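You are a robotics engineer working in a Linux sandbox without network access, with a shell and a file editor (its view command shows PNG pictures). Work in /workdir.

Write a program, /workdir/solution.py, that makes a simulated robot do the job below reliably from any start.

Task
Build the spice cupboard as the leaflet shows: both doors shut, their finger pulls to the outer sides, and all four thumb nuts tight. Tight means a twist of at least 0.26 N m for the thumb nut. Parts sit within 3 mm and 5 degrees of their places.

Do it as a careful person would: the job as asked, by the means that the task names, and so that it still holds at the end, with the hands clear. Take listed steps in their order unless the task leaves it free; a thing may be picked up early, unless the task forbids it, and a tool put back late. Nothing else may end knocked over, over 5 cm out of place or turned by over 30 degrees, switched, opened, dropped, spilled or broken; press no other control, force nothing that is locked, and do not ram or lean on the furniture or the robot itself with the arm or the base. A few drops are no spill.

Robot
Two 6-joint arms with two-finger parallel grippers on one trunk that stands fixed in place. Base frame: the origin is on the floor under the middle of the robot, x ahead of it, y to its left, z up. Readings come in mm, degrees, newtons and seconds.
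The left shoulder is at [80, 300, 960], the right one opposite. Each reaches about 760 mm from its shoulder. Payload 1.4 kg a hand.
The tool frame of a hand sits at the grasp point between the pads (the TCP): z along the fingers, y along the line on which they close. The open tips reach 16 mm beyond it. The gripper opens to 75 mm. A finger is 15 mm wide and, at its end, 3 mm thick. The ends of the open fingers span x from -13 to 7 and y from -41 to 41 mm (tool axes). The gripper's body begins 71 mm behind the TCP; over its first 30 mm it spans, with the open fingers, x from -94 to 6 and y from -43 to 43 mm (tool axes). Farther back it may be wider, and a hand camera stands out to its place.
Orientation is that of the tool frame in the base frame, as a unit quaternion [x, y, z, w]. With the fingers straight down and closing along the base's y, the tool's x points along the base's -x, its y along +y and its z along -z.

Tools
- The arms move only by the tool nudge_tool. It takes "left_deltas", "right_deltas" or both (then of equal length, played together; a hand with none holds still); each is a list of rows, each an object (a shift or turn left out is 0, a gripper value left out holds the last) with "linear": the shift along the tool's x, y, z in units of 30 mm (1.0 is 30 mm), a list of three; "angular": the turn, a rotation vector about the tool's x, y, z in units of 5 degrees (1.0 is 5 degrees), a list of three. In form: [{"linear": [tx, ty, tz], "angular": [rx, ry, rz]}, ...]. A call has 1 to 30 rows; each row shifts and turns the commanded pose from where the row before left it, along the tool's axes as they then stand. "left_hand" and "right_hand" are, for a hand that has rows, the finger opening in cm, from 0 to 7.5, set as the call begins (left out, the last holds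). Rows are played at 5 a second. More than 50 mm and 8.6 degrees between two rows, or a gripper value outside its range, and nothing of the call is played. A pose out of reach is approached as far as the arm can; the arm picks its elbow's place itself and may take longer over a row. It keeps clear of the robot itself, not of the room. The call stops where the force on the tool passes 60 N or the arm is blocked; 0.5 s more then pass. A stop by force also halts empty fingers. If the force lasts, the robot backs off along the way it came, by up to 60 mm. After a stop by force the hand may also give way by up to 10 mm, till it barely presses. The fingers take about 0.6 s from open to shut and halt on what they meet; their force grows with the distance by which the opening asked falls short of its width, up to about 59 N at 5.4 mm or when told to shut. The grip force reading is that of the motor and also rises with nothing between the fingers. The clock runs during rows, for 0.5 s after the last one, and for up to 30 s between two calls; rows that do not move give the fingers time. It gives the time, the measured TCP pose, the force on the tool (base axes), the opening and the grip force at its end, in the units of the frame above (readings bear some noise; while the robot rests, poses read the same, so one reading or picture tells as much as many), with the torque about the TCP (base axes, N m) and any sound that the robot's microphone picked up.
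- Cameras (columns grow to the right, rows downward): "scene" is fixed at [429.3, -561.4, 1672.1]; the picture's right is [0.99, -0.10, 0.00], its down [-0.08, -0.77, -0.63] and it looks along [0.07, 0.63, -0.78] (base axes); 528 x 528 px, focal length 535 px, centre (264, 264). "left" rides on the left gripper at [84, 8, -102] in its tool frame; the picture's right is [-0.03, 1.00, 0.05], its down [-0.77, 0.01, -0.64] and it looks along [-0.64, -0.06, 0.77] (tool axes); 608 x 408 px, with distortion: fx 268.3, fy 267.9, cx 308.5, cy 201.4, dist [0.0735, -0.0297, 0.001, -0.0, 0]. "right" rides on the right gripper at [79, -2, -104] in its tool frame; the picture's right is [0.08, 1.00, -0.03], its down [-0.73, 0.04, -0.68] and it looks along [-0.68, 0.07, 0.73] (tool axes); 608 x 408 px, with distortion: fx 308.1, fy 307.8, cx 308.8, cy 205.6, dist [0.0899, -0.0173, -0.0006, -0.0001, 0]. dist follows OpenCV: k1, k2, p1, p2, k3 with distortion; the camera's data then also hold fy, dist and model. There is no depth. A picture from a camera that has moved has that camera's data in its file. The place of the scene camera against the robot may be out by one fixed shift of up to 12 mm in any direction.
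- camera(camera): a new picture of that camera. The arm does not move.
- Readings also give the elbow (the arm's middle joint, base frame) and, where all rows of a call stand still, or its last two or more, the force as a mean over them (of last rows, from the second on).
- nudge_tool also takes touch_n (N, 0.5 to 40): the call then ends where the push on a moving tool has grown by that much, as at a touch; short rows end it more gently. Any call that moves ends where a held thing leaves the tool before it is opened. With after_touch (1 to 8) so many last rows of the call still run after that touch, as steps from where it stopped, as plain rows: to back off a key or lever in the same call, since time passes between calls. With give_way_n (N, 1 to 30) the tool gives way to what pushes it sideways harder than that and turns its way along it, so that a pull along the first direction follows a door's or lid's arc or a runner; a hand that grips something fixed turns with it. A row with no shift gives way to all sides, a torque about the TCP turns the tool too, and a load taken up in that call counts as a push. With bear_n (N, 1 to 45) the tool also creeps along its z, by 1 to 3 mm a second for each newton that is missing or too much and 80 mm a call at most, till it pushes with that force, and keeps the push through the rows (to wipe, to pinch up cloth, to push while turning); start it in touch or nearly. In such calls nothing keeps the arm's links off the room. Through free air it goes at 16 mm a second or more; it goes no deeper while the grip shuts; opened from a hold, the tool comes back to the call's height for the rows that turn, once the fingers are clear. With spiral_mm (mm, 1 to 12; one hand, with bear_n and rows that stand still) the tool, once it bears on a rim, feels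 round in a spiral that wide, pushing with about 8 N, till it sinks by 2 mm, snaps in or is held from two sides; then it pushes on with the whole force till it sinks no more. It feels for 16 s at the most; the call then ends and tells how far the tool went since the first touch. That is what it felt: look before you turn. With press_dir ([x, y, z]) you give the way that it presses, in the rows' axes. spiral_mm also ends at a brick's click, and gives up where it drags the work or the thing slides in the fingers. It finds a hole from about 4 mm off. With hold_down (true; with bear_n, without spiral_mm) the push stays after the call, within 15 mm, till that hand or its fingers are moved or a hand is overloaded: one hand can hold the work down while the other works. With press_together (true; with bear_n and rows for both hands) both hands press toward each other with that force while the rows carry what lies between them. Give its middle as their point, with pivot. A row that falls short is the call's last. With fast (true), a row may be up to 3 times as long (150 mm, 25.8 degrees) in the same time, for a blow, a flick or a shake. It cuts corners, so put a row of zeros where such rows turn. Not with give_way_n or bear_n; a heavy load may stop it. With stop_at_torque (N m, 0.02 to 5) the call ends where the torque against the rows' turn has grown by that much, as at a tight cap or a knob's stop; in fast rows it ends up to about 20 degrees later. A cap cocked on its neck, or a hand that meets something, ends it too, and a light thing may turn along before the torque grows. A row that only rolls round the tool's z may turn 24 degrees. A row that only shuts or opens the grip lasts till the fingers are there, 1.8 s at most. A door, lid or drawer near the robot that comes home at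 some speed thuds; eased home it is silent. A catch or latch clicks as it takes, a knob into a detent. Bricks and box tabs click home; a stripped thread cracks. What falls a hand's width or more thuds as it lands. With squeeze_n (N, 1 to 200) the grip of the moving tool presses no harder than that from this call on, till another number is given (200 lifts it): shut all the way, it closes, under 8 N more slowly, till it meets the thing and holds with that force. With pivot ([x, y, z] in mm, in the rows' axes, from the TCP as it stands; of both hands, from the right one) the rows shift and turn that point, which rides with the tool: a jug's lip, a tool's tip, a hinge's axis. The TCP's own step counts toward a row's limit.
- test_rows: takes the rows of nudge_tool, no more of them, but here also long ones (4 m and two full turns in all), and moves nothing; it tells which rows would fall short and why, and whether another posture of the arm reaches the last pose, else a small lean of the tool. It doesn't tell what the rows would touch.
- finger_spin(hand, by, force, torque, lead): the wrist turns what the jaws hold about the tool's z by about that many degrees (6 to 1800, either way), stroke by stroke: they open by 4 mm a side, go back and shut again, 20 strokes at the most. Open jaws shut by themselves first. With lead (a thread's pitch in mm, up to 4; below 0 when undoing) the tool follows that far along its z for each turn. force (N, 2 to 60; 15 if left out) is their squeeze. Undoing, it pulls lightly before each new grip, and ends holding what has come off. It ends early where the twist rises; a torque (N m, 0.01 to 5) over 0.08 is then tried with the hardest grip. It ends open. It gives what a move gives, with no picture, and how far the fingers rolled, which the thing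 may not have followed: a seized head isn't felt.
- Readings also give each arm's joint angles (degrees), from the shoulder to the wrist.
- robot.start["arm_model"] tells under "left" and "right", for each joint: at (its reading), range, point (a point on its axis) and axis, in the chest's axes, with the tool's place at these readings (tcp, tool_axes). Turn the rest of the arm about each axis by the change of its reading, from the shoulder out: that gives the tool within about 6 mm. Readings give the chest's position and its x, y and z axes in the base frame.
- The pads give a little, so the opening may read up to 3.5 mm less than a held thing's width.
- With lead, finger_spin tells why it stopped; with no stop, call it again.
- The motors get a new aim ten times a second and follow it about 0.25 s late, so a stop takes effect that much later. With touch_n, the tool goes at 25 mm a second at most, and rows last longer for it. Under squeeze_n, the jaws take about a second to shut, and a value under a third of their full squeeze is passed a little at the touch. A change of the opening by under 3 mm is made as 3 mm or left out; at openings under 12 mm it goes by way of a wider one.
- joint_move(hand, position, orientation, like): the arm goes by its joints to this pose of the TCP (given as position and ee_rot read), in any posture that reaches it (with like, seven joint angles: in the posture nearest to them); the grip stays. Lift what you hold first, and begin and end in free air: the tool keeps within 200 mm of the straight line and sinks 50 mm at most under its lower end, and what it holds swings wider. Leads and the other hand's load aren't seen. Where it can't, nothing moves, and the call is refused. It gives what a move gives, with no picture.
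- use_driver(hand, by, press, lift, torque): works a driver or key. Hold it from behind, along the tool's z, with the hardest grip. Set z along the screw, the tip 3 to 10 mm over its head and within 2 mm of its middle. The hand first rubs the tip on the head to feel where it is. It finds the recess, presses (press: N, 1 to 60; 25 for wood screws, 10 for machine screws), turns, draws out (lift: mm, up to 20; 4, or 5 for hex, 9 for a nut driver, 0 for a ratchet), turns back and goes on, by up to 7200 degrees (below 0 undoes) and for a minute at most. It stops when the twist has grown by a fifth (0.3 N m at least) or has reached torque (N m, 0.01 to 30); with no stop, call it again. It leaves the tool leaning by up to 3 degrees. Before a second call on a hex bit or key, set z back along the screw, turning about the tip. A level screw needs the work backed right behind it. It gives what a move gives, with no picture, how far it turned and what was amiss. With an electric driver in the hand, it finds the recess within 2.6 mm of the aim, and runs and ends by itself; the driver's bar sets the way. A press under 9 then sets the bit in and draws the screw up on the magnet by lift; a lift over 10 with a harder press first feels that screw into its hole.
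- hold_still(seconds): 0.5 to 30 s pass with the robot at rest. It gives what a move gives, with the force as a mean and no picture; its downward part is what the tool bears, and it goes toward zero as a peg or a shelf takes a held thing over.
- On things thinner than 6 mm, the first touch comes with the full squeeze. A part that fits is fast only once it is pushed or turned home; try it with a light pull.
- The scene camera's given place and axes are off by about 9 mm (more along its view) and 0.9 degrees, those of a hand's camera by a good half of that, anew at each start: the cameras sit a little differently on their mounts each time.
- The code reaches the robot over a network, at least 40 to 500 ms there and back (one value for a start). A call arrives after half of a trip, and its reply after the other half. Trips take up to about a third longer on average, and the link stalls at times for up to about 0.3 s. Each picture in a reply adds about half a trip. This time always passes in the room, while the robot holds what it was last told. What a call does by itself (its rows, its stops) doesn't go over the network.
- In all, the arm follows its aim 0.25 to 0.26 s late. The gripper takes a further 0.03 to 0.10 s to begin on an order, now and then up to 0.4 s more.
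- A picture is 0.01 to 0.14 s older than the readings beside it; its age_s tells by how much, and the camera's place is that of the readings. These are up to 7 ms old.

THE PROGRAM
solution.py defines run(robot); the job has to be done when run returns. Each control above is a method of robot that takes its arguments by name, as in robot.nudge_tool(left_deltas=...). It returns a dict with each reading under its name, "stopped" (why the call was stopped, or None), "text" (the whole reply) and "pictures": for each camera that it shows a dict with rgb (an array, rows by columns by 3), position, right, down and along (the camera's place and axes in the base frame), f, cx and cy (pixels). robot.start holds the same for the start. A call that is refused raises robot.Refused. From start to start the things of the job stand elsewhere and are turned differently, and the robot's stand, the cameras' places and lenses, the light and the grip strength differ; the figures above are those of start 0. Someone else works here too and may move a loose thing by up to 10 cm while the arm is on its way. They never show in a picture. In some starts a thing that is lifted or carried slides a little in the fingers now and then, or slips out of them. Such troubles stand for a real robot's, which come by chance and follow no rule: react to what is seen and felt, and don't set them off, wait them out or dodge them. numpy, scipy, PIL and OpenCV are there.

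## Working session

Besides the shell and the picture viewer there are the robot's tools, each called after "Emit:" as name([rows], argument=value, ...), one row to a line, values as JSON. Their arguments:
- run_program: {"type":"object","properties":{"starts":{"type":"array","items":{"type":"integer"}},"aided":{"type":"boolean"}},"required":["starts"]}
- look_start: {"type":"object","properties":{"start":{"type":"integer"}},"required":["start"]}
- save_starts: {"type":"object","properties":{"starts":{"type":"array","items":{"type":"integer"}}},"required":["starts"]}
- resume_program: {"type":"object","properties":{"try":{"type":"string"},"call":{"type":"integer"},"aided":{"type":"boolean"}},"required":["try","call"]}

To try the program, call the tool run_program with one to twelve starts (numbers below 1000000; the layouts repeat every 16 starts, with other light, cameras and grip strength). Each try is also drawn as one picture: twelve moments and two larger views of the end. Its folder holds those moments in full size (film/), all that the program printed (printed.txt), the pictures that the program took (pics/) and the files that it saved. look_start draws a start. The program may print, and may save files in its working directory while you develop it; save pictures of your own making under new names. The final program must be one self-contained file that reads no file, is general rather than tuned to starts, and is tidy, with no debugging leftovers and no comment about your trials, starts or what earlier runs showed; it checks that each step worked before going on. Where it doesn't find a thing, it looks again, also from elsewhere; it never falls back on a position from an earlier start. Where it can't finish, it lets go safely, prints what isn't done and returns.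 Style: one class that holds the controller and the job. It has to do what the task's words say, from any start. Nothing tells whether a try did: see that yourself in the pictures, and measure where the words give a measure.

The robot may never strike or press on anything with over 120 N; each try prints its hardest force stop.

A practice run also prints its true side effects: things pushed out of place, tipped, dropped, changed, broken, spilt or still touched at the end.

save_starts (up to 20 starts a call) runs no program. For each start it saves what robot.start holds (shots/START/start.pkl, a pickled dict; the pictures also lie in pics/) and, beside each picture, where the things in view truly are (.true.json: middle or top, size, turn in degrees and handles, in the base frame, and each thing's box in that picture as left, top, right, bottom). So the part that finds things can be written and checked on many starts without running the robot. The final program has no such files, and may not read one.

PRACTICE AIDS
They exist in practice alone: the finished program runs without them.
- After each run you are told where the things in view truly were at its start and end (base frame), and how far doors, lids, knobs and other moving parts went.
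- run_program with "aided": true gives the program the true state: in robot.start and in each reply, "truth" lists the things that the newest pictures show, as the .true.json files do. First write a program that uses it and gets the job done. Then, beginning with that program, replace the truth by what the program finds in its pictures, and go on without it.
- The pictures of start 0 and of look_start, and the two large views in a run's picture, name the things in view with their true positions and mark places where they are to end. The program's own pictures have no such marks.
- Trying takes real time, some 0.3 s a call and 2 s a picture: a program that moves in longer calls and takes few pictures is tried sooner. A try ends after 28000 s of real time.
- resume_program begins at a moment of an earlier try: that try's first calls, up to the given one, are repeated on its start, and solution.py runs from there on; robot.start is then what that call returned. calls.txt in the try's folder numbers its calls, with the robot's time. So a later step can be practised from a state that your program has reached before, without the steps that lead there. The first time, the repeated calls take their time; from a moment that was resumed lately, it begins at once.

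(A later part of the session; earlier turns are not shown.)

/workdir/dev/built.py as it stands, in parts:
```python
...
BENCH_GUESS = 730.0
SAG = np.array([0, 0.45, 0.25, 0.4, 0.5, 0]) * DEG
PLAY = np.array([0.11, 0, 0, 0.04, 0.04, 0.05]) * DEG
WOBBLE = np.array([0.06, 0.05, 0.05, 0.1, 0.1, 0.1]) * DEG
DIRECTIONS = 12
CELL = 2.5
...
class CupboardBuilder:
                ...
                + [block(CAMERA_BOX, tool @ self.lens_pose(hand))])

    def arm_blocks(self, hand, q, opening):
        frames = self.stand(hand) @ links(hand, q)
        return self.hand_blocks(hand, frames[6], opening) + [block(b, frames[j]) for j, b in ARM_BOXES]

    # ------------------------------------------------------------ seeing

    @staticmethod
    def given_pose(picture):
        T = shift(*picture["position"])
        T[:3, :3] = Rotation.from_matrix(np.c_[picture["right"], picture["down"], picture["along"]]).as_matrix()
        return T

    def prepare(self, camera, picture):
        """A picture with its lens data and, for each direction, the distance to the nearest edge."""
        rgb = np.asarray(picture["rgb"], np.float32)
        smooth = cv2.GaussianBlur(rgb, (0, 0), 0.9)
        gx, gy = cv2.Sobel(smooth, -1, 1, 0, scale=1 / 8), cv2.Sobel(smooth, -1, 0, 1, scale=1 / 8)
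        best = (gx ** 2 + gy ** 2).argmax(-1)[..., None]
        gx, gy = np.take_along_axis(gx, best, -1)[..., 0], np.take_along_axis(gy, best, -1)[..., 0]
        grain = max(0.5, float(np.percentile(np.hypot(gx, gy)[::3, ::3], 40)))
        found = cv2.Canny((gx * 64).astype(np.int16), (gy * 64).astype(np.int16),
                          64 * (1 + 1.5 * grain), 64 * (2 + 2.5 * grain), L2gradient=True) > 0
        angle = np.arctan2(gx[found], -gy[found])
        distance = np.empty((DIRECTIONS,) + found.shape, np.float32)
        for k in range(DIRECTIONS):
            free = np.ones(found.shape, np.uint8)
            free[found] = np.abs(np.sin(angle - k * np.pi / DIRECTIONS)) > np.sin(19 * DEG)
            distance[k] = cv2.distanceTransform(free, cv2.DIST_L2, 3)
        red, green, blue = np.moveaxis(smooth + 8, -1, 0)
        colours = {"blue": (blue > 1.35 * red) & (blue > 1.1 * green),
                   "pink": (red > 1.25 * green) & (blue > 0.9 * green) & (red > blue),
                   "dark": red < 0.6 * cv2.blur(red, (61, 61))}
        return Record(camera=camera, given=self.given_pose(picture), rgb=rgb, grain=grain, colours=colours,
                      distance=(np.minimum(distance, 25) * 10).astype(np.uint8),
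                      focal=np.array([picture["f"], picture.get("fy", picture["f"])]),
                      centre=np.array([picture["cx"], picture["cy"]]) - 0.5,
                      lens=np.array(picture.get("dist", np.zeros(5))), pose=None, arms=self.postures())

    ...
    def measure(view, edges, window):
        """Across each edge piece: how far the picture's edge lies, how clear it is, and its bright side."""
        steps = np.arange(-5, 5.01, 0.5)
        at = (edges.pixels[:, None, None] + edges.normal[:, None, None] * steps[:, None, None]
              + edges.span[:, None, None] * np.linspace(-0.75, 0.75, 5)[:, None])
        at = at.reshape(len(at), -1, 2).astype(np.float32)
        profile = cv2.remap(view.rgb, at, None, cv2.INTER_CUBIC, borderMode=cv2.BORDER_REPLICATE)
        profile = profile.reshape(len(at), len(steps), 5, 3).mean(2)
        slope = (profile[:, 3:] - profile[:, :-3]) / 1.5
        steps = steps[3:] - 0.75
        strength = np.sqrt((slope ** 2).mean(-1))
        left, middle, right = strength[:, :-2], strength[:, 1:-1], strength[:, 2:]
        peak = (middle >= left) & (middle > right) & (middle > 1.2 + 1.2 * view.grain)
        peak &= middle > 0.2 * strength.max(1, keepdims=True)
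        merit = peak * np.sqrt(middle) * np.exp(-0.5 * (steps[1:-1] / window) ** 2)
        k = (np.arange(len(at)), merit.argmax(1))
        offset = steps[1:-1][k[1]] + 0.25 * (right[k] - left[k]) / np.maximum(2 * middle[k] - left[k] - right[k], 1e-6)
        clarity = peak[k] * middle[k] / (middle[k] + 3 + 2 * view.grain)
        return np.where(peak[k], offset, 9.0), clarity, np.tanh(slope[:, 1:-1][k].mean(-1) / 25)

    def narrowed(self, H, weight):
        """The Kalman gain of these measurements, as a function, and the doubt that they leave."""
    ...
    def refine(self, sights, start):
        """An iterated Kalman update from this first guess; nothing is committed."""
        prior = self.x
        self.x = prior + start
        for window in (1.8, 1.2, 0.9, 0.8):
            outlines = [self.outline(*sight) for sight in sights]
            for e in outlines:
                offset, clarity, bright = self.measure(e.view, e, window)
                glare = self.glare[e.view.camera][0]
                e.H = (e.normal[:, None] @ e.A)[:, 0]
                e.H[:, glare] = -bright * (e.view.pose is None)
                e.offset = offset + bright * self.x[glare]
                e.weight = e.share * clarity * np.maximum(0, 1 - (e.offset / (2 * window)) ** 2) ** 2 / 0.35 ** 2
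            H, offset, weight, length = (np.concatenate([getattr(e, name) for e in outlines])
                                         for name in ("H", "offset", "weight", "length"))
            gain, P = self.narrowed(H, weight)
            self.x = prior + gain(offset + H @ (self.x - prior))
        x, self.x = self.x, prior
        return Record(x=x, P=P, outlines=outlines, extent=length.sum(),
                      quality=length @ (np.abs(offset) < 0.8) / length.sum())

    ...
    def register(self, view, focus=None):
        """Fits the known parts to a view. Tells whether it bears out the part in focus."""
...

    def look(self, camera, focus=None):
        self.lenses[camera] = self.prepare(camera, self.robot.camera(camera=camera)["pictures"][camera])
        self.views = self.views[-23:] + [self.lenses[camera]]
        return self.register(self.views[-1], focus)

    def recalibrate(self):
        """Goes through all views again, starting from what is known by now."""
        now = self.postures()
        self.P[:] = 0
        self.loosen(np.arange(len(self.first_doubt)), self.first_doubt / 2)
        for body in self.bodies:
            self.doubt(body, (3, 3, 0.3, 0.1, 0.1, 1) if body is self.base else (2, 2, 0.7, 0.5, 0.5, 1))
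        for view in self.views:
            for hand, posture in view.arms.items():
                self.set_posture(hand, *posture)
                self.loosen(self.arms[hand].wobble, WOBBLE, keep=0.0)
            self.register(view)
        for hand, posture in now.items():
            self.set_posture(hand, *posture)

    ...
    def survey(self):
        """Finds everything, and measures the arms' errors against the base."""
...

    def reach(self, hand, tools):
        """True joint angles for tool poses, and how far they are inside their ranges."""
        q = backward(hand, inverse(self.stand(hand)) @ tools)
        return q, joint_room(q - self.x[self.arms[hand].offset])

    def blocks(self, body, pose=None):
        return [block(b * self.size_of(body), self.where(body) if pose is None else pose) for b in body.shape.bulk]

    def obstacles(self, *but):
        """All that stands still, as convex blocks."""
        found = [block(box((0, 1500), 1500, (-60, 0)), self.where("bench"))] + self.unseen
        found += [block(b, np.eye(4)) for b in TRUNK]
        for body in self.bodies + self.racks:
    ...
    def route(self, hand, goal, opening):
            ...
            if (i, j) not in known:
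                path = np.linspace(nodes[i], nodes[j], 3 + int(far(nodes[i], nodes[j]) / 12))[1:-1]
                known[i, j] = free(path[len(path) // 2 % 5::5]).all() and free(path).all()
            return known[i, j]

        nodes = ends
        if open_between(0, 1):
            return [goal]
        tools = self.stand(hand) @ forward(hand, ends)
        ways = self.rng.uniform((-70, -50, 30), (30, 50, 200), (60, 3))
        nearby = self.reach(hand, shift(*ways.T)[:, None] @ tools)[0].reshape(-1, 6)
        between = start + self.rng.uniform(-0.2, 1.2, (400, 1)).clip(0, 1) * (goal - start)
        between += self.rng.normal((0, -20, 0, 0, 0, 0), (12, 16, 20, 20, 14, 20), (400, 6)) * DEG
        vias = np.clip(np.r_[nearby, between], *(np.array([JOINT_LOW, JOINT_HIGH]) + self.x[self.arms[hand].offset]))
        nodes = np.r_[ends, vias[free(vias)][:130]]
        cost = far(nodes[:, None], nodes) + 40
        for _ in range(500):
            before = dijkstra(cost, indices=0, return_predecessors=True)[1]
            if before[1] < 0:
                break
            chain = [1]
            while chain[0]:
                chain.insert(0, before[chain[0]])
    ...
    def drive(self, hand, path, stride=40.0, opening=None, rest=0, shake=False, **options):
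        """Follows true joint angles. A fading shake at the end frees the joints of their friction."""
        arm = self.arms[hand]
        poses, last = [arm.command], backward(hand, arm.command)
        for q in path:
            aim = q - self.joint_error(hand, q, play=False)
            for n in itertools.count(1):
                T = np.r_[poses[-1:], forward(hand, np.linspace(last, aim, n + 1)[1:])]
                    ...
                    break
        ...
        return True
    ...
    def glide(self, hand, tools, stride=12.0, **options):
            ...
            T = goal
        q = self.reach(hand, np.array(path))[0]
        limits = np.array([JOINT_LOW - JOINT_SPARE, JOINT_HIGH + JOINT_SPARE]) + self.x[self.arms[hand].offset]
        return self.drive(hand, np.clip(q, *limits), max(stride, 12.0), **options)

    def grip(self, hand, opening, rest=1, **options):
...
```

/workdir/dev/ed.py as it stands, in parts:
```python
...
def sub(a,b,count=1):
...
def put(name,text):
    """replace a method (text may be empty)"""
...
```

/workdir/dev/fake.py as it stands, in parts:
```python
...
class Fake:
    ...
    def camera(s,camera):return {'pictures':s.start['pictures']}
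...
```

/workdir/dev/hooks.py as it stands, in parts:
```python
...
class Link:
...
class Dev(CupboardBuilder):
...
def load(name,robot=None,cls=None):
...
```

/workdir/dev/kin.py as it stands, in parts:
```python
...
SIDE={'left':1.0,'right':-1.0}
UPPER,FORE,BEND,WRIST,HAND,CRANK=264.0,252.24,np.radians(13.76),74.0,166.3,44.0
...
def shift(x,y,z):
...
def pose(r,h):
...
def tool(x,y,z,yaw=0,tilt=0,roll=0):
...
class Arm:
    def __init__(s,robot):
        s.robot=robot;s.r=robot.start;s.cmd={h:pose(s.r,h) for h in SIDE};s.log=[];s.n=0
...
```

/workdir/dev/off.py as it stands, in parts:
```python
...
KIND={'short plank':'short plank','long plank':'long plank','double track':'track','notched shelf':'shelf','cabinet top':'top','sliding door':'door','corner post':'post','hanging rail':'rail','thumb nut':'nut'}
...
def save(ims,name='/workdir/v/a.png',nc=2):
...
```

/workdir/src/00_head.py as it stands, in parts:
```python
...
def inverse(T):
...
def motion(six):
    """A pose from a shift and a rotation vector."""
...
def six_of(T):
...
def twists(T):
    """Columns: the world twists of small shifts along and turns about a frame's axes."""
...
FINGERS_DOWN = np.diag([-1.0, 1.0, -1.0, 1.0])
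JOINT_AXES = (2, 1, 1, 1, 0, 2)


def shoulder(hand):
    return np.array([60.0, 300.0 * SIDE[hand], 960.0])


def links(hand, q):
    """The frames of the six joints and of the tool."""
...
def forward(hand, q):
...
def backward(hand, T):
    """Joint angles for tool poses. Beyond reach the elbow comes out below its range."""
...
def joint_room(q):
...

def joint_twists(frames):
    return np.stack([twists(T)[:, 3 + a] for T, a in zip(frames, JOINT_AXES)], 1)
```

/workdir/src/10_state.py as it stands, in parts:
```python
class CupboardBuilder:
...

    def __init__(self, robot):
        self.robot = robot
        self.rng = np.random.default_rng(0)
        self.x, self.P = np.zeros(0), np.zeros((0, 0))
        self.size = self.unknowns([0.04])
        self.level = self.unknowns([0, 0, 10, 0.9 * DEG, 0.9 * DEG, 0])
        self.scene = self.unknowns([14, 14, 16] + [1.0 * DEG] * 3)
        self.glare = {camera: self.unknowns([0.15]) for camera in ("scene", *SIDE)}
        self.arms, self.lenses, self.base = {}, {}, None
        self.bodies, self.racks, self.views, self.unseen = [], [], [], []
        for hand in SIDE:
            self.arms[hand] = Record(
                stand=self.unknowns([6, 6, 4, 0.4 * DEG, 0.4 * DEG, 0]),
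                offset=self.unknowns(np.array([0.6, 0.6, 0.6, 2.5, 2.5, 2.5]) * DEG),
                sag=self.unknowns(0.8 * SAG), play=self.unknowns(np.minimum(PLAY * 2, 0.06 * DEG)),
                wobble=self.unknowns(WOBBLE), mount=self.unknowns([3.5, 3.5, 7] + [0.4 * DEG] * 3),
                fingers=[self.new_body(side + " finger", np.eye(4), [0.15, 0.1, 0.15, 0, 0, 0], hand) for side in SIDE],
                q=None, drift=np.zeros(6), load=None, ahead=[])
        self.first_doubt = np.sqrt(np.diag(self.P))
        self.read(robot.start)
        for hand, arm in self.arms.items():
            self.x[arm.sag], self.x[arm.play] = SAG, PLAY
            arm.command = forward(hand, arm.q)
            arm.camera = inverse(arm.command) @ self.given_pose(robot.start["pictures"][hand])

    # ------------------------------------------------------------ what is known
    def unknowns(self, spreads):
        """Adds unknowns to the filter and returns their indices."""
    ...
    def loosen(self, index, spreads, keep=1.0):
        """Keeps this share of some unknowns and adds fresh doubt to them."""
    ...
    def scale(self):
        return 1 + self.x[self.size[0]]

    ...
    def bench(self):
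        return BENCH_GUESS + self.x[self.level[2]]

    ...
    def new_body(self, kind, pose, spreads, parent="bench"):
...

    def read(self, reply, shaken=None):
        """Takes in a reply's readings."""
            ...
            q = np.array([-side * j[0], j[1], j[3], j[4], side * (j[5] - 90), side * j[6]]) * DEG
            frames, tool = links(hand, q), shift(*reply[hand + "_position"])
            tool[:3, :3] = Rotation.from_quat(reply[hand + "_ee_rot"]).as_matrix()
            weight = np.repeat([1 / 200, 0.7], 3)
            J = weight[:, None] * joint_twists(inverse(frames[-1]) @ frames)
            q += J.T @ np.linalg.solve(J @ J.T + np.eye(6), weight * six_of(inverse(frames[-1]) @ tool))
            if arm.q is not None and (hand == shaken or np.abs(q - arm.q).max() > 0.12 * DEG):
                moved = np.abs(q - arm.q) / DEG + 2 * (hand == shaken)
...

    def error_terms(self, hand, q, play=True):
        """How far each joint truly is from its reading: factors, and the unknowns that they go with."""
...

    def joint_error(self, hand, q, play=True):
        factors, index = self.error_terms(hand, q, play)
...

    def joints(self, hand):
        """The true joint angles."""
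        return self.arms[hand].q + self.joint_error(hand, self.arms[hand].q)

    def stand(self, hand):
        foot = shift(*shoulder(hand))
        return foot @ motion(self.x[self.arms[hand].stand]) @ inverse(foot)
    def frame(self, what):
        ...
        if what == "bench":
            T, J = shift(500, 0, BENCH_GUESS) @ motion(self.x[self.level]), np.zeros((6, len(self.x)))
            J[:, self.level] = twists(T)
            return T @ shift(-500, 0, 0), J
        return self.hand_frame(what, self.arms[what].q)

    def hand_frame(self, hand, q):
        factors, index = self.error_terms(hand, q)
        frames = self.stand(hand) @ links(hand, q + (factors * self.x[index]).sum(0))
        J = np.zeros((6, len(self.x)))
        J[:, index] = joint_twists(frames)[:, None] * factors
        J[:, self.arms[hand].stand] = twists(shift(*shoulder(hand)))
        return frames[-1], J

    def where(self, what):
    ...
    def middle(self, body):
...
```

View /workdir/v/a.png

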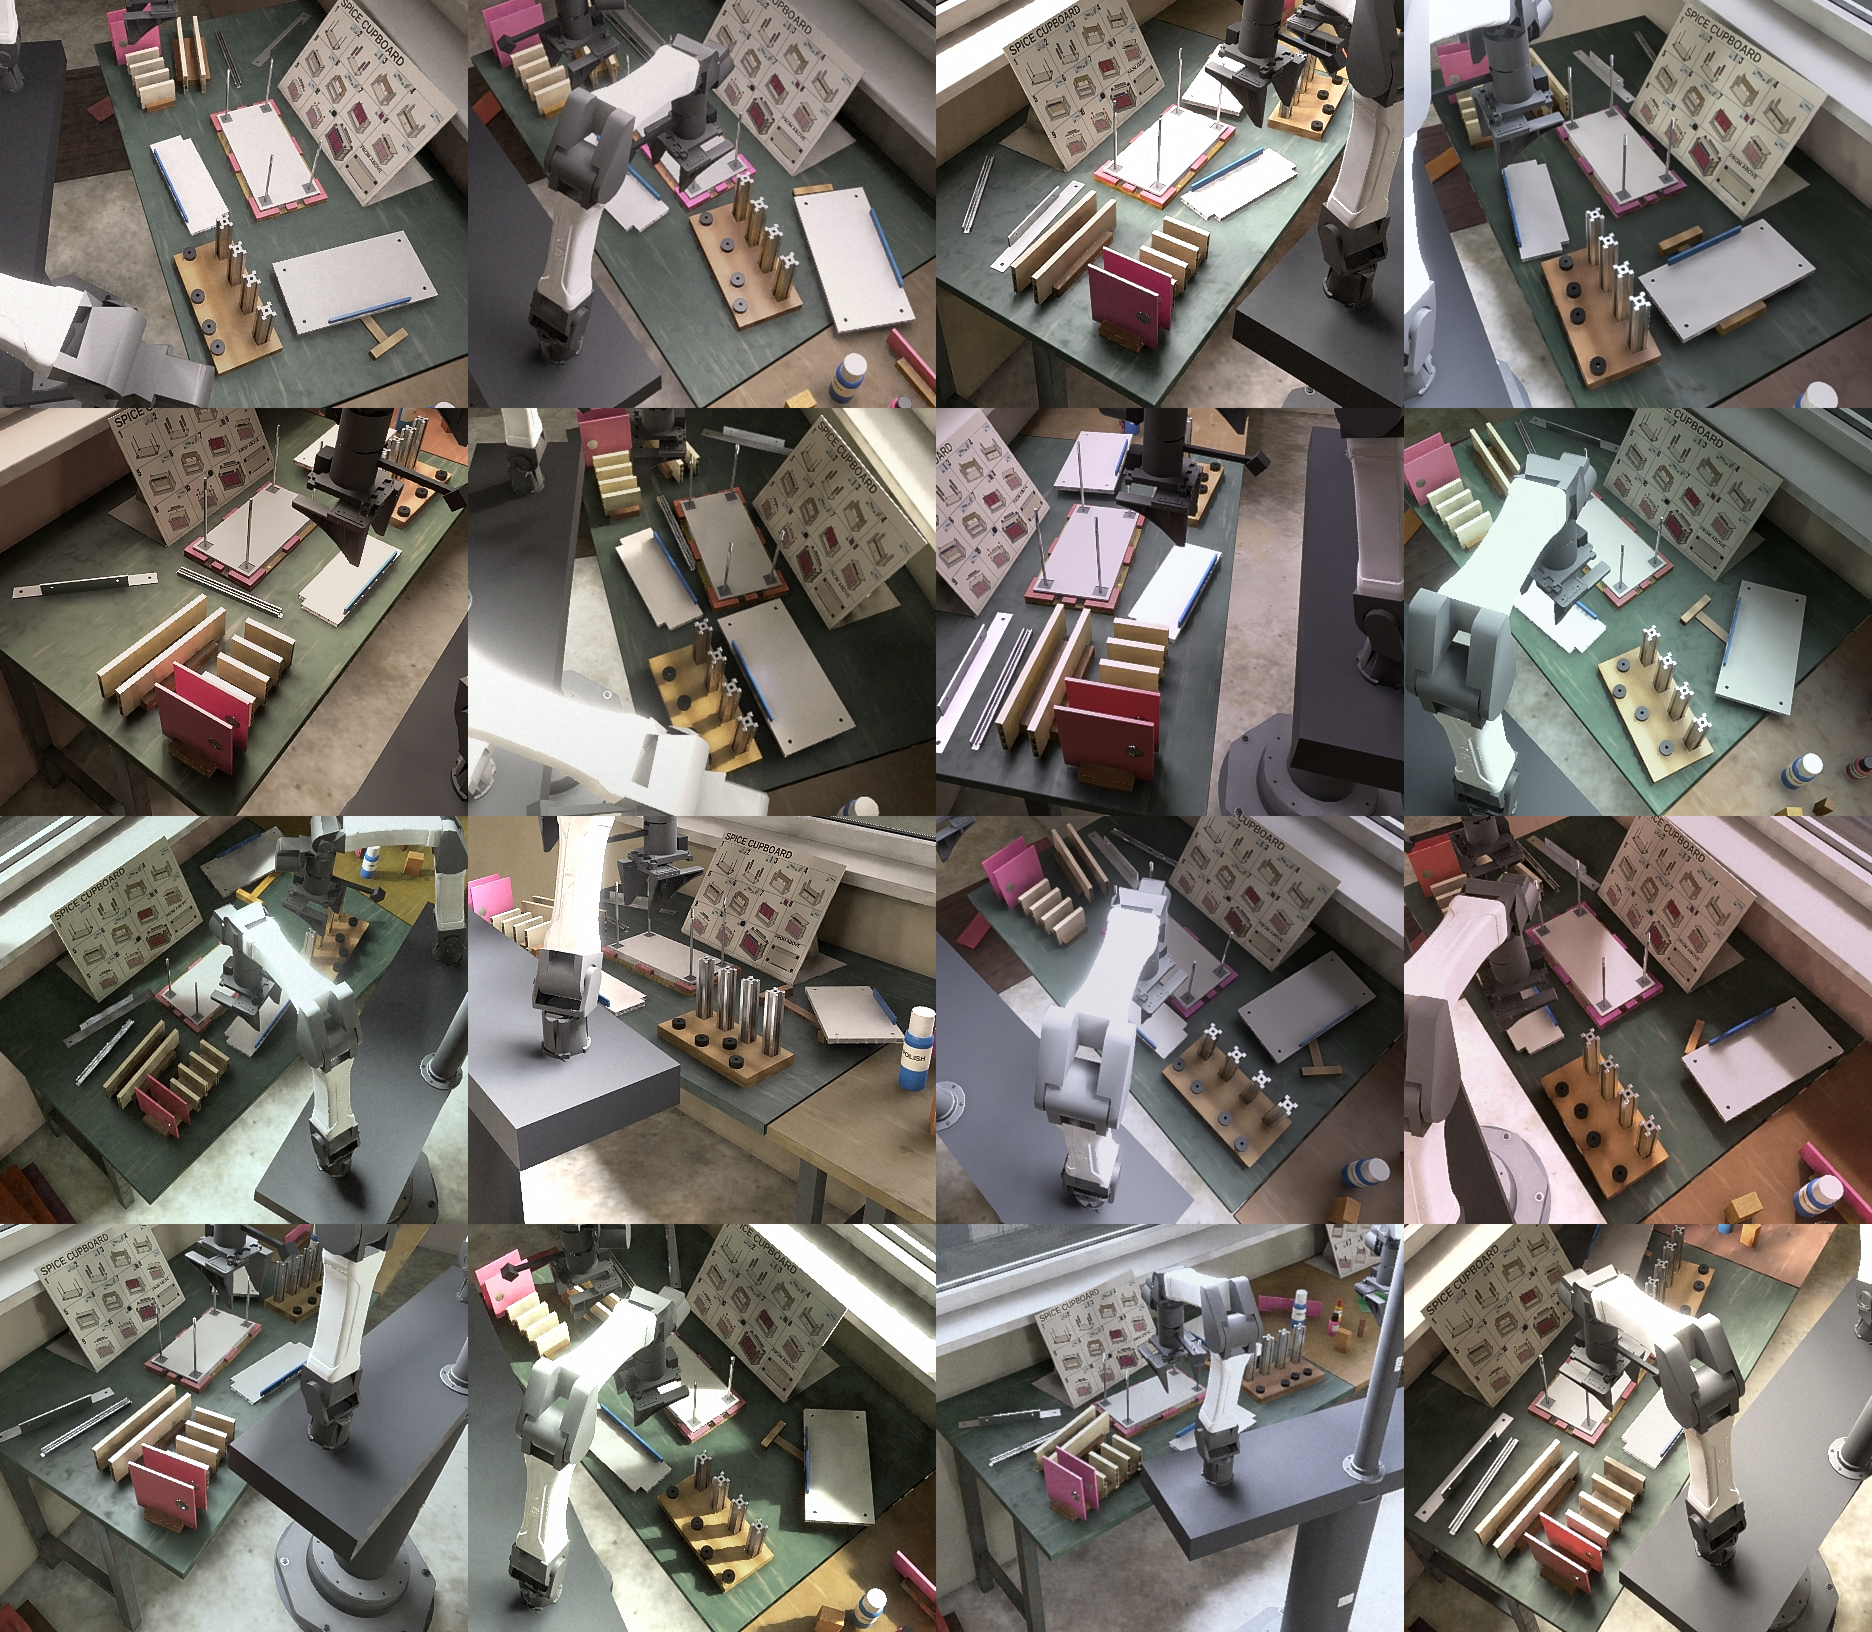

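```bash
cd /workdir && cp -r src src_v1 && python3 - <<'E'
import sys;sys.path.insert(0,'dev')
from ed import *
sub('''def joint_twists(frames):
    return np.stack([twists(T)[:, 3 + a] for T, a in zip(frames, JOINT_AXES)], 1)
''','''def joint_twists(frames):
    axes = np.stack([T[..., :3, a] for T, a in zip(frames, JOINT_AXES)], -1)
    return np.concatenate([np.cross(np.stack(frames[:6, ..., :3, 3], -1), axes, axis=-2), axes], -2)
''')
put('__init__','''
    def __init__(self, robot):
        self.robot = robot
        self.rng = np.random.default_rng(0)
        self.x, self.P = np.zeros(0), np.zeros((0, 0))
        self.size, self.level = self.unknowns([0.04, 10])
        self.scene = self.unknowns([12, 12, 14] + [0.9 * DEG] * 3)
        self.glare = {camera: self.unknowns([0.15])[0] for camera in ("scene", *SIDE)}
        self.arms, self.lenses, self.base = {}, {}, None
        self.bodies, self.racks, self.views, self.unseen = [], [], [], []
        for hand in SIDE:
            errors = self.unknowns(np.r_[WOBBLE, OFFSET, 0.3 * SAG, 0.4 * PLAY, TRIM])
            self.x[errors[12:24]] = np.r_[SAG, PLAY]
            self.arms[hand] = Record(
                errors=errors, wobble=errors[:6], mount=self.unknowns([3.5, 3.5, 8] + [0.35 * DEG] * 3),
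                fingers=[self.new_body(side + " finger", np.eye(4), [0.15, 0.1, 0.15, 0, 0, 0], hand) for side in SIDE],
                q=None, drift=np.zeros(6), load=None, ahead=[])
        self.read(robot.start)
        for hand, arm in self.arms.items():
            arm.command = forward(hand, arm.q)
            arm.camera = inverse(arm.command) @ self.given_pose(robot.start["pictures"][hand])
            for x, z in ((250, 760), (450, 760), (350, 960)):
                self.trust(hand, shift(x, shoulder(hand)[1], z) @ FINGERS_DOWN)
        self.first_doubt = self.P.copy()
''')
put('error_terms','''
    def error_terms(self, hand, q, drift=0.0):
        """How each of an arm's unknowns moves its joints from their readings."""
        frames = shift(*-shoulder(hand)) @ links(hand, q)
        J = joint_twists(frames)
        weight = frames[-1] @ [-CRANK, 0, -105, 1]
        lever = J[..., 4, :] * weight[..., :1] - J[..., 3, :] * weight[..., 1:2] - J[..., 2, :]
        weighted = np.swapaxes(J, -1, -2) * np.repeat([1e-6, 0.1], 3)
        trim = np.linalg.solve(weighted @ J + 1e-6 * np.eye(6), weighted)
        needed = np.abs(trim @ self.x[self.arms[hand].errors[24:]]).max(-1)
        factors = (1.0, 1.0, lever / [1, 500, 400, 150, 100, 50], np.clip(lever / 5 - drift, -1, 1))
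        return np.concatenate([np.broadcast_to(f, q.shape)[..., None] * np.eye(6) for f in factors]
                              + [trim / np.maximum(1, needed / TRIM_LIMIT)[..., None, None]], -1)
''')
put('joint_error','''
    def joint_error(self, hand, q, drift=0.0):
        return self.error_terms(hand, q, drift) @ self.x[self.arms[hand].errors]

    def as_read(self, hand, q):
        """The readings that go with these true joint angles."""
        read = np.array(q)
        for share in (1, 1, 1, 0.7, 0.7, 0.7, 0.7):
            read = read + share * (q - self.joint_error(hand, read) - read)
        return read
''')
put('joints','''
    def joints(self, hand):
        """The true joint angles."""
        arm = self.arms[hand]
        return arm.q + self.joint_error(hand, arm.q, arm.drift)
''')
put('stand','''
    def trust(self, hand, tool):
        """An arm reads about true with its fingers down, straight ahead of its shoulder."""
        T, J = self.hand_frame(hand, backward(hand, tool))
        gain, self.P = self.narrowed(twists(shift(*-T[:3, 3]))[:3] @ J, np.full(3, 1.8 ** -2))
        self.x = self.x + gain(tool[:3, 3] + UP - T[:3, 3])
''')
sub('''            T, J = shift(500, 0, BENCH_GUESS) @ motion(self.x[self.level]), np.zeros((6, len(self.x)))
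            J[:, self.level] = twists(T)
            return T @ shift(-500, 0, 0), J
''','''            J = np.zeros((6, len(self.x)))
            J[2, self.level] = 1
            return shift(0, 0, self.bench), J
''')
put('hand_frame','''
    def hand_frame(self, hand, q):
        arm, J = self.arms[hand], np.zeros((6, len(self.x)))
        terms = self.error_terms(hand, q, arm.drift)
        frames = links(hand, q + terms @ self.x[arm.errors])
        J[:, arm.errors] = joint_twists(frames) @ terms
        return frames[-1], J
''')
sub('self.size[0]','self.size',3)
sub('self.level[2]','self.level')
sub('self.glare[e.view.camera][0]','self.glare[e.view.camera]')
sub('self.stand(hand) @ links','links',2)
sub('self.stand(hand) @ forward','forward')
sub('''SAG = np.array([0, 0.45, 0.25, 0.4, 0.5, 0]) * DEG
PLAY = np.array([0.11, 0, 0, 0.04, 0.04, 0.05]) * DEG
WOBBLE = np.array([0.06, 0.05, 0.05, 0.1, 0.1, 0.1]) * DEG
''','')
sub('''JOINT_AXES = (2, 1, 1, 1, 0, 2)
''','''JOINT_AXES = (2, 1, 1, 1, 0, 2)
# How far the joints lie from their readings. The trim moves the tool as a shifted and turned shoulder would.
WOBBLE = np.array([0.05, 0.04, 0.04, 0.08, 0.08, 0.08]) * DEG
OFFSET = np.array([2, 0.5, 0.4, 2.5, 2.5, 2.5]) * DEG
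SAG = np.array([0, 0.52, 0.2, 0.47, 0.53, 0]) * DEG
PLAY = np.array([0.1, 0, 0, 0.06, 0.08, 0.05]) * DEG
TRIM, TRIM_LIMIT = np.array([12, 5, 4, 0.3 * DEG, 1.2 * DEG, 2.2 * DEG]), 8 * DEG
''')
sub('''        self.loosen(np.arange(len(self.first_doubt)), self.first_doubt / 2)
''','''        self.P[:len(self.first_doubt), :len(self.first_doubt)] = self.first_doubt / 2
''')
put('reach','''
    def reach(self, hand, tools):
        """True joint angles for tool poses, and how far they are inside their ranges."""
        q = backward(hand, tools)
        return q, self.room(hand, q)

    def room(self, hand, q):
        room = np.array(joint_room(q) + 3 * DEG)
        near = room > 0
        room[near] = np.minimum(room[near], joint_room(q[near] - self.joint_error(hand, q[near]) * (1, 1, 0, 1, 1, 1)))
        return room
''')
sub('''        vias = np.clip(np.r_[nearby, between], *(np.array([JOINT_LOW, JOINT_HIGH]) + self.x[self.arms[hand].offset]))
''','''        vias = np.clip(np.r_[nearby, between], JOINT_LOW + JOINT_SPARE, JOINT_HIGH - JOINT_SPARE)
''')
sub('''        for q in path:
            aim = q - self.joint_error(hand, q, play=False)
''','''        aims = self.as_read(hand, np.maximum(np.reshape(path, (-1, 6)), JOINT_LOW - JOINT_SPARE))
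        for aim in np.clip(aims, JOINT_LOW - JOINT_SPARE * (1, 1, 1.4, 0.9, 1, 0.7), JOINT_HIGH + 0.7 * JOINT_SPARE):
''')
sub('''        q = self.reach(hand, np.array(path))[0]
        limits = np.array([JOINT_LOW - JOINT_SPARE, JOINT_HIGH + JOINT_SPARE]) + self.x[self.arms[hand].offset]
        return self.drive(hand, np.clip(q, *limits), max(stride, 12.0), **options)
''','''        return self.drive(hand, backward(hand, np.array(path)), max(stride, 12.0), **options)
''')
put('look','''
    def look(self, camera, focus=None):
        picture = self.robot.camera(camera=camera)["pictures"][camera]
        if camera in SIDE:
            arm = self.arms[camera]
            arm.q = self.sharpened(camera, arm.q, self.given_pose(picture) @ inverse(arm.camera), 6.0)
        self.lenses[camera] = self.prepare(camera, picture)
        self.views = self.views[1 - self.memory:] + [self.lenses[camera]]
        return self.register(self.views[-1], focus)
''')
sub('''            frames, tool = links(hand, q), shift(*reply[hand + "_position"])
            tool[:3, :3] = Rotation.from_quat(reply[hand + "_ee_rot"]).as_matrix()
            weight = np.repeat([1 / 200, 0.7], 3)
            J = weight[:, None] * joint_twists(inverse(frames[-1]) @ frames)
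            q += J.T @ np.linalg.solve(J @ J.T + np.eye(6), weight * six_of(inverse(frames[-1]) @ tool))
''','''            tool = shift(*reply[hand + "_position"])
            tool[:3, :3] = Rotation.from_quat(reply[hand + "_ee_rot"]).as_matrix()
            q = self.sharpened(hand, q, tool, 0.7)
''')
sub('''    def read(self, reply, shaken=None):''','''    @staticmethod
    def sharpened(hand, q, tool, turn_weight):
        """Rounded joint angles, made finer by a reading of the tool's pose."""
        frames, weight = links(hand, q), np.repeat([turn_weight / 140, turn_weight], 3)
        J = weight[:, None] * joint_twists(inverse(frames[-1]) @ frames)
        return q + J.T @ np.linalg.solve(J @ J.T + np.eye(6), weight * six_of(inverse(frames[-1]) @ tool))

    def read(self, reply, shaken=None):''')
sub("self.arms, self.lenses, self.base = {}, {}, None","self.arms, self.lenses, self.base, self.memory = {}, {}, None, 26")
sub("given=self.given_pose(picture), rgb=rgb,","given=self.given_pose(picture), rgb=rgb.astype(np.uint8),")
sub("cv2.remap(view.rgb, at","cv2.remap(view.rgb.astype(np.float32), at")
E
python3 - <<'E'
import pickle,glob
d=pickle.load(open('/workdir/runs/009_start56/p002.pkl','rb'));print(d.keys(),d['r'].keys(),d['pic'].keys())
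E
cat dev/kin.py | sed -n 50,79p; cat runs/016_start62/log.txt | grep -E "NUT|!" | cut -c1-200
```

```text
dict_keys(['cam', 'tag', 'pic', 'truth', 'r', 'cmd']) dict_keys(['stopped', 'text', 'time_s', 'left_position', 'left_ee_rot', 'left_ft_force', 'left_ft_torque', 'left_opening', 'left_finger_force', 'left_joint angles', 'left_elbow', 'right_position', 'right_ee_rot', 'right_ft_force', 'right_ft_torque', 'right_opening', 'right_finger_force', 'right_joint angles', 'right_elbow', "left joints allow a turn about the tool's z of", 'chest position', 'chest axes', 'truth']) dict_keys(['position', 'right', 'down', 'along', 'f', 'cx', 'cy', 'fy', 'dist', 'model', 'age_s', 'rgb'])
    def play(s,h,Ts,grip=None,**k):
        for i in range(0,len(Ts),30):
            a={h+'_deltas':s.rows(h,Ts[i:i+30])}
            if grip is not None:a[h+'_hand']=grip/10
            s.r=s.robot.nudge_tool(**a,**k);s.cmd[h]=Ts[i:i+30][-1]
            s.say()
        return s.r
    def say(s):
        ex=[l for l in s.r['text'].split('\n') if not l.startswith(('left_','right_','time_s','chest','left joints','right joints'))]
        if ex or s.r['stopped']:print('  !',s.r['stopped'],ex)
    def go(s,h,T,still=1,**k):
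        q0,q1=ik(h,s.cmd[h]),ik(h,T)
        if not okq(q1): print('unreachable',np.degrees(q1)); return
        n=1
        while True:
            Ts=fk(h,np.linspace(q0,q1,n+1))
            d=np.array([diff(a,b) for a,b in zip(Ts,Ts[1:])])
            if np.linalg.norm(d[:,:3],axis=1).max()<40 and np.linalg.norm(d[:,3:],axis=1).max()<8:break
            n+=1
        return s.play(h,list(Ts[1:])+[Ts[-1]]*still,**k)
    def line(s,h,d,n,still=0,**k):
        T=s.cmd[h];Ts=[shift(*(np.array(d)*(i+1)/n))@T for i in range(n)]
        return s.play(h,Ts+[Ts[-1]]*still,**k)
    def pic(s,c,tag=''):
        a=s.robot.camera(camera=c)
        s.n+=1
        pickle.dump(dict(cam=c,tag=tag,pic=a['pictures'][c],truth=a.get('truth'),r={k:v for k,v in s.r.items() if k!='pictures'},cmd=dict(s.cmd)),open(f'p{s.n:03d}.pkl','wb'))
        return a['pictures'][c]
    def show(s,h,tag=''):
        print(tag,'t',s.r['time_s'],'d',diff(s.cmd[h],pose(s.r,h)),'dq',np.degrees(joints(s.r,h)-ik(h,s.cmd[h])),'F',s.r[h+'_ft_force'],s.r[h+'_ft_torque'],s.r[h+'_opening'])
[62 141s cpu47] NUT above [-0.33  0.31  2.68] [-0.1, 1.2, -0.7] [-0.02, 0.01, -0.01] 23.9 []
[64 145s cpu47] NUT down [-0.79 -0.07 -6.28] [1.1, 0.2, 0.4] [0.0, 0.02, 0.01] 23.9 []
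[70 168s cpu48] NUT turned [ -0.18   1.29 -11.59] [-2.2, 0.5, -1.3] [-0.19, 0.17, 0.07] 23.9 []
[72 169s cpu48] NUT pulled [ -0.33   1.5  -10.08] [-3.2, -0.8, -6.6] [0.17, 0.02, 0.0] 23.9 []
[74 170s cpu49] NUT back [ -0.07   0.31 -11.27] [-1.3, 1.1, -0.3] [-0.1, -0.08, 0.04] 23.9 []
[79 182s cpu49] NUT regrip [  0.32  -0.71 -11.78] [-0.5, 1.0, 0.5] [-0.04, -0.06, 0.04] 23.7 []
[82 192s cpu49] NUT turned [ -0.42   0.25 -12.06] [5.3, 1.6, 5.5] [-0.1, 0.43, 0.12] 23.4 []
[87 204s cpu49] NUT regrip [  0.4   -0.73 -12.48] [-0.4, 0.4, 0.9] [0.0, 0.2, 0.03] 24.2 []
[90 213s cpu49] NUT turned [ -1.21   1.3  -12.56] [-3.5, 0.3, 1.1] [-0.38, 0.22, 0.1] 24.2 []
[95 225s cpu50] NUT regrip [ -0.11  -1.17 -12.28] [-0.5, 1.1, 0.4] [-0.07, 0.09, 0.03] 23.4 []
[98 234s cpu50] NUT turned [ -0.71   1.2  -12.73] [-1.1, -1.4, 0.5] [-0.03, 0.29, 0.08] 23.1 []
[103 246s cpu50] NUT regrip [  0.06  -0.84 -13.09] [-0.5, 0.1, 0.4] [-0.01, 0.19, 0.02] 24.2 []
[106 256s cpu50] NUT turned [ -0.64   1.6  -13.18] [-1.3, -1.3, 1.0] [-0.2, 0.24, 0.13] 23.9 []
[111 268s cpu50] NUT regrip [  0.11  -0.82 -13.  ] [-1.4, -0.8, -0.2] [0.05, 0.01, 0.01] 23.7 []
  ! 112 None ['fingers rolled: 172.0', 'strokes: 4']
[113 331s cpu51] NUT spin [  2.8  -10.77 -15.31] [0.4, 0.9, 0.2] [-0.05, -0.09, 0.03] 74.6 []
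  ! 114 the arm has no room for the strokes ['fingers rolled: 3.0', 'strokes: 3', 'stopped: the arm has no room for the strokes']
[115 391s cpu51] NUT spin [  1.85 -15.87 -17.6 ] [0.4, -0.2, 0.1] [-0.21, -0.21, -0.02] 24.7 []
```

```bash
cd /workdir && cat > dev/replay.py <<'E'
from hooks import *
import json,io
def raw(f):
    class U(pickle.Unpickler):
        def persistent_load(_,k):return k
    return U(io.BytesIO(zlib.decompress(open(f,'rb').read()))).load()
def pic(f):return dict(json.load(open(f[:-3]+'json')),rgb=cv2.imread(f)[...,::-1])
def shots(run):
    for f in sorted(glob.glob(f'/workdir/runs/{run}/s*.pkl')):
        d=raw(f);cam=d['views'][-1].camera;yield d['n'],d['reply'],cam,pic(f'/workdir/runs/{run}/pics/{d["n"]:03d}_{cam}.png'),d['truth']
def resurvey(run,quiet=True):
    S=shots(run);st=dict(raw(f'/workdir/runs/{run}/s0001.pkl')['reply'],pictures={h:pic(f'/workdir/runs/{run}/pics/000_{h}.png') for h in SIDE})
    R=Record(start=st,Refused=KeyError);c=Dev(Link(R));c.dump=lambda *a:0
    if quiet:c.say=lambda *a:0
    def look(cam=None,focus=None):
        n,r,cam,p,t=next(S);c.read(r);R.camera=lambda camera:dict(pictures={cam:p},truth=t);c.robot.n=n-1;return Dev.look(c,cam,focus)
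    c.look=look;c.travel=c.park=lambda *a:0;c.look_over=lambda h,*a,**k:look();c.survey();return c
def plain(c):
    for k in('look','travel','park','look_over','say','dump'):vars(c).pop(k,None)
    return c
E
cat > t33.py <<'E'
import sys;sys.path.insert(0,'dev')
from replay import *
TR=pickle.load(open('v/truths.pkl','rb'))
for run in sys.argv[1:]:
    t=time.process_time();c=resurvey(run);o=[]
    for b in c.bodies[1:]:
        d=[c.middle(b)-t['centre'] for t in TR[int(run.split('start')[1])%16] if KIND.get(t['name'])==b.kind]
        o.append(b.kind[:3]+(str(min(d,key=np.linalg.norm).round().astype(int).tolist()).replace(' ','') if d else ''))
    print(run,'%.0fs'%(time.process_time()-t),*o);o=[]
    try:
        while '017' in run:c.look();o.append(c.fits[-1].split('/')[0][2:]+'X'*('X' in c.fits[-1]))
    except StopIteration:print('  ',*o)
E
(python3 t33.py 017_start56 017_start57 017_start58 > v/o1.txt 2>&1 &) ; python3 t33.py 017_start59 017_start62 017_start63; sleep 8; cat v/o1.txt
```

```text
Traceback (most recent call last):
  File "/workdir/t33.py", line 5, in <module>
    t=time.process_time();c=resurvey(run);o=[]
                            ~~~~~~~~^^^^^
  File "/workdir/dev/replay.py", line 17, in resurvey
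    c.look=look;c.travel=c.park=lambda *a:0;c.look_over=lambda h,*a,**k:look();c.survey();return c
                                                                               ~~~~~~~~^^
  File "/workdir/dev/built.py", line 1134, in survey
    first = self.find_base()
  File "/workdir/dev/built.py", line 1112, in find_base
    self.look(hand)
    ~~~~~~~~~^^^^^^
  File "/workdir/dev/replay.py", line 16, in look
    n,r,cam,p,t=next(S);c.read(r);R.camera=lambda camera:dict(pictures={cam:p},truth=t);c.robot.n=n-1;return Dev.look(c,cam,focus)
                ~~~~^^^
  File "/workdir/dev/replay.py", line 10, in shots
    d=raw(f);cam=d['views'][-1].camera;yield d['n'],d['reply'],cam,pic(f'/workdir/runs/{run}/pics/{d["n"]:03d}_{cam}.png'),d['truth']
                                                                   ~~~^^^^^^^^^^^^^^^^^^^^^^^^^^^^^^^^^^^^^^^^^^^^^^^^^^^^
  File "/workdir/dev/replay.py", line 7, in pic
    def pic(f):return dict(json.load(open(f[:-3]+'json')),rgb=cv2.imread(f)[...,::-1])
                                     ~~~~^^^^^^^^^^^^^^^
FileNotFoundError: [Errno 2] No such file or directory: '/workdir/runs/017_start56/pics/006_left.json'Traceback (most recent call last):
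  File "/workdir/t33.py", line 5, in <module>
    t=time.process_time();c=resurvey(run);o=[]
                            ~~~~~~~~^^^^^
  File "/workdir/dev/replay.py", line 17, in resurvey
    c.look=look;c.travel=c.park=lambda *a:0;c.look_over=lambda h,*a,**k:look();c.survey();return c
                                                                               ~~~~~~~~^^
  File "/workdir/dev/built.py", line 1134, in survey
    first = self.find_base()
  File "/workdir/dev/built.py", line 1112, in find_base
    self.look(hand)
    ~~~~~~~~~^^^^^^
  File "/workdir/dev/replay.py", line 16, in look
    n,r,cam,p,t=next(S);c.read(r);R.camera=lambda camera:dict(pictures={cam:p},truth=t);c.robot.n=n-1;return Dev.look(c,cam,focus)
                ~~~~^^^
  File "/workdir/dev/replay.py", line 10, in shots
    d=raw(f);cam=d['views'][-1].camera;yield d['n'],d['reply'],cam,pic(f'/workdir/runs/{run}/pics/{d["n"]:03d}_{cam}.png'),d['truth']
                                                                   ~~~^^^^^^^^^^^^^^^^^^^^^^^^^^^^^^^^^^^^^^^^^^^^^^^^^^^^
  File "/workdir/dev/replay.py", line 7, in pic
    def pic(f):return dict(json.load(open(f[:-3]+'json')),rgb=cv2.imread(f)[...,::-1])
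                                     ~~~~^^^^^^^^^^^^^^^
FileNotFoundError: [Errno 2] No such file or directory: '/workdir/runs/017_start59/pics/006_left.json'
```

```bash
cd /workdir && python3 - <<'E'
s=open('dev/replay.py').read()
s=s.replace("""d=raw(f);cam=d['views'][-1].camera;yield d['n'],d['reply'],cam,pic(f'/workdir/runs/{run}/pics/{d["n"]:03d}_{cam}.png'),d['truth']""","""d=raw(f);v=d['views'][-1];G=v.given;yield d['n'],d['reply'],v.camera,dict(rgb=cv2.imdecode(v.rgb,1),f=v.focal[0],fy=v.focal[1],cx=v.centre[0]+.5,cy=v.centre[1]+.5,dist=v.lens,position=G[:3,3],right=G[:3,0],down=G[:3,1],along=G[:3,2]),d['truth']""")
open('dev/replay.py','w').write(s)
E
(python3 t33.py 017_start56 017_start57 017_start58 > v/o1.txt 2>&1 &) ; python3 t33.py 017_start59 017_start62 017_start63 2>&1 | tail -12; sleep 8; tail -12 v/o1.txt; df -h /workdir | tail -1; du -sh runs
```

```text
017_start59 36s sho[-2,0,2] sho[-2,-1,2] sho[-1,0,2] sho[-2,-1,2] doo[-2,-1,2] doo[-3,-1,3] lon[-2,0,1] lon[-2,0,1] pos[0,1,0] pos[0,1,0] pos[0,1,0] pos[-1,1,0] she[-1,1,2] top[0,1,3] rai[-2,1,2] tra[396,-927,2] nut nut nut nut
   91 82 78 79 81 76 72 68 81 75 73 79 72 70 78 76 73 80 75 75 83 72 83 78 88 87 74 83 83 91 93 83 83 80 80 84 82 91 95 84 79 82 81 84 79 83 82 87 81 82 82 78 82 63
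017_start62 37s sho[-2,-1,1] sho[-2,0,1] sho[-2,0,1] sho[-2,-1,1] doo[-2,-1,1] doo[-3,-1,1] lon[-2,0,1] lon[-2,1,1] pos[3,0,0] pos[4,-1,0] pos[1,1,0] pos[1,1,0] she[0,0,1] top[2,2,4] rai[-3,2,3] tra[-3,0,0] nut nut nut nut
   94 94 92 90 90 89 90 97 89 91 83 79 82 83 84 91 94 88 92 93 94 90 91 94 92 85 87 82 83 87 90 88 93 91 92 91 91 90 93 92 88 89 93 84 90 91 79 81 80 93 95 88 84 87
017_start63 36s sho[0,-1,-1] sho[0,-1,-1] sho[0,-1,-1] sho[0,0,-1] doo[-1,-1,-1] doo[0,1,0] lon[0,0,-1] lon[0,0,-1] pos[1,0,0] pos[1,0,0] pos[1,0,0] pos[1,-1,0] she[0,-1,0] top[1,0,5] rai[0,0,2] tra[-1,0,1] nut nut nut nut
   84 86 83 81 79 90 89 88 89 86 89 86 87 84 84 84 88 83 82 84 85 81 84 86 81 88 84 88 85 83 86 84 83 84 81 84 80 82 85 79 87 84 84 86 87 85 85 81 81 83 79 84 85 85
017_start56 36s sho[-1,0,0] sho[-1,0,0] sho[-1,0,0] sho[7,-1,0] doo[-1,0,0] doo[-1,0,0] lon[-1,0,-1] lon[-1,0,-1] pos[0,0,0] pos[0,0,0] pos[0,0,-1] pos[0,0,-1] she[-1,0,0] top[1,0,3] rai[0,1,0] tra[-1,0,-3] nut[0,0,-1]
   81 88 86 83 79 68 80 67 75 80 84 73 76 91 88 84 83 77 71 81 82 87 72 82 75 82 85 83 89 90 88 88 86 87 83 93 91 88 87 88 86 89 89 92 89 88 88 84 85 91 91 87 84 87
017_start57 35s sho[0,0,1] sho[0,0,1] sho[0,1,1] sho[1,1,1] doo[0,0,1] doo[0,0,1] lon[0,0,1] lon[0,1,0] pos[0,0,-1] pos[0,1,-1] pos[0,0,-1] pos[0,1,-1] she[0,1,0] top[0,0,2] rai[0,1,1] tra[6,3,-2] nut[-4,-69,-1] nut[-1,0,-1] nut[28,-104,-1] nut[0,-154,-1]
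   91 87 85 79 80 75 80 81 77 78 79 80 79 77 75 82 82 82 84 81 80 82 88 82 82 81 82 92 88 88 91 93 87 92 90 93 92 92 86 93 96 92 93 91 93 88 90 89 92 82 95 91 91 89
017_start58 34s sho[0,0,1] sho[0,1,1] sho[0,1,1] sho[0,0,1] doo[0,1,1] doo[0,0,1] lon[-1,0,1] lon[0,0,1] pos[0,0,0] pos[0,0,0] pos[0,1,0] pos[-1,1,1] she[0,1,1] top[0,0,3] rai[-1,0,3] tra[0,-6,2] nut[0,1,0] nut[-1,1,0] nut[-9,-80,0] nut[-24,-132,1]
   91 93 88 90 93 92 91 93 88 90 88 88 92 92 90 95 91 88 92 91 91 90 90 88 89 91 91 79 84 93 87 91 92 93 91 87 88 93 85 91 86 90 90 91 94 87 84 88 92 86 89 85 82 86
/dev/vda        252G  6.0G   76G   8% /
2.1G	runs
```

```bash
cd /workdir && python3 - <<'E'
import sys;sys.path.insert(0,'dev')
from replay import *
def crop(run,n,x=None,y=None,w=None):
    v=raw(f'runs/{run}/s{n:04d}.pkl')['views'][-1];im=cv2.imdecode(v.rgb,1)[::-1,::-1]
    if x is None:return im
    return cv2.resize(im[y-w//2:y+w//2,x-w//2:x+w//2],(408,408),interpolation=cv2.INTER_CUBIC)
r='016_start56'
save([crop(r,56,275,200,70),crop(r,52,245,240,70),crop(r,76),crop(r,78),crop(r,64,265,130,80),crop(r,74)],nc=3)
E
```

```text
(no output)
```

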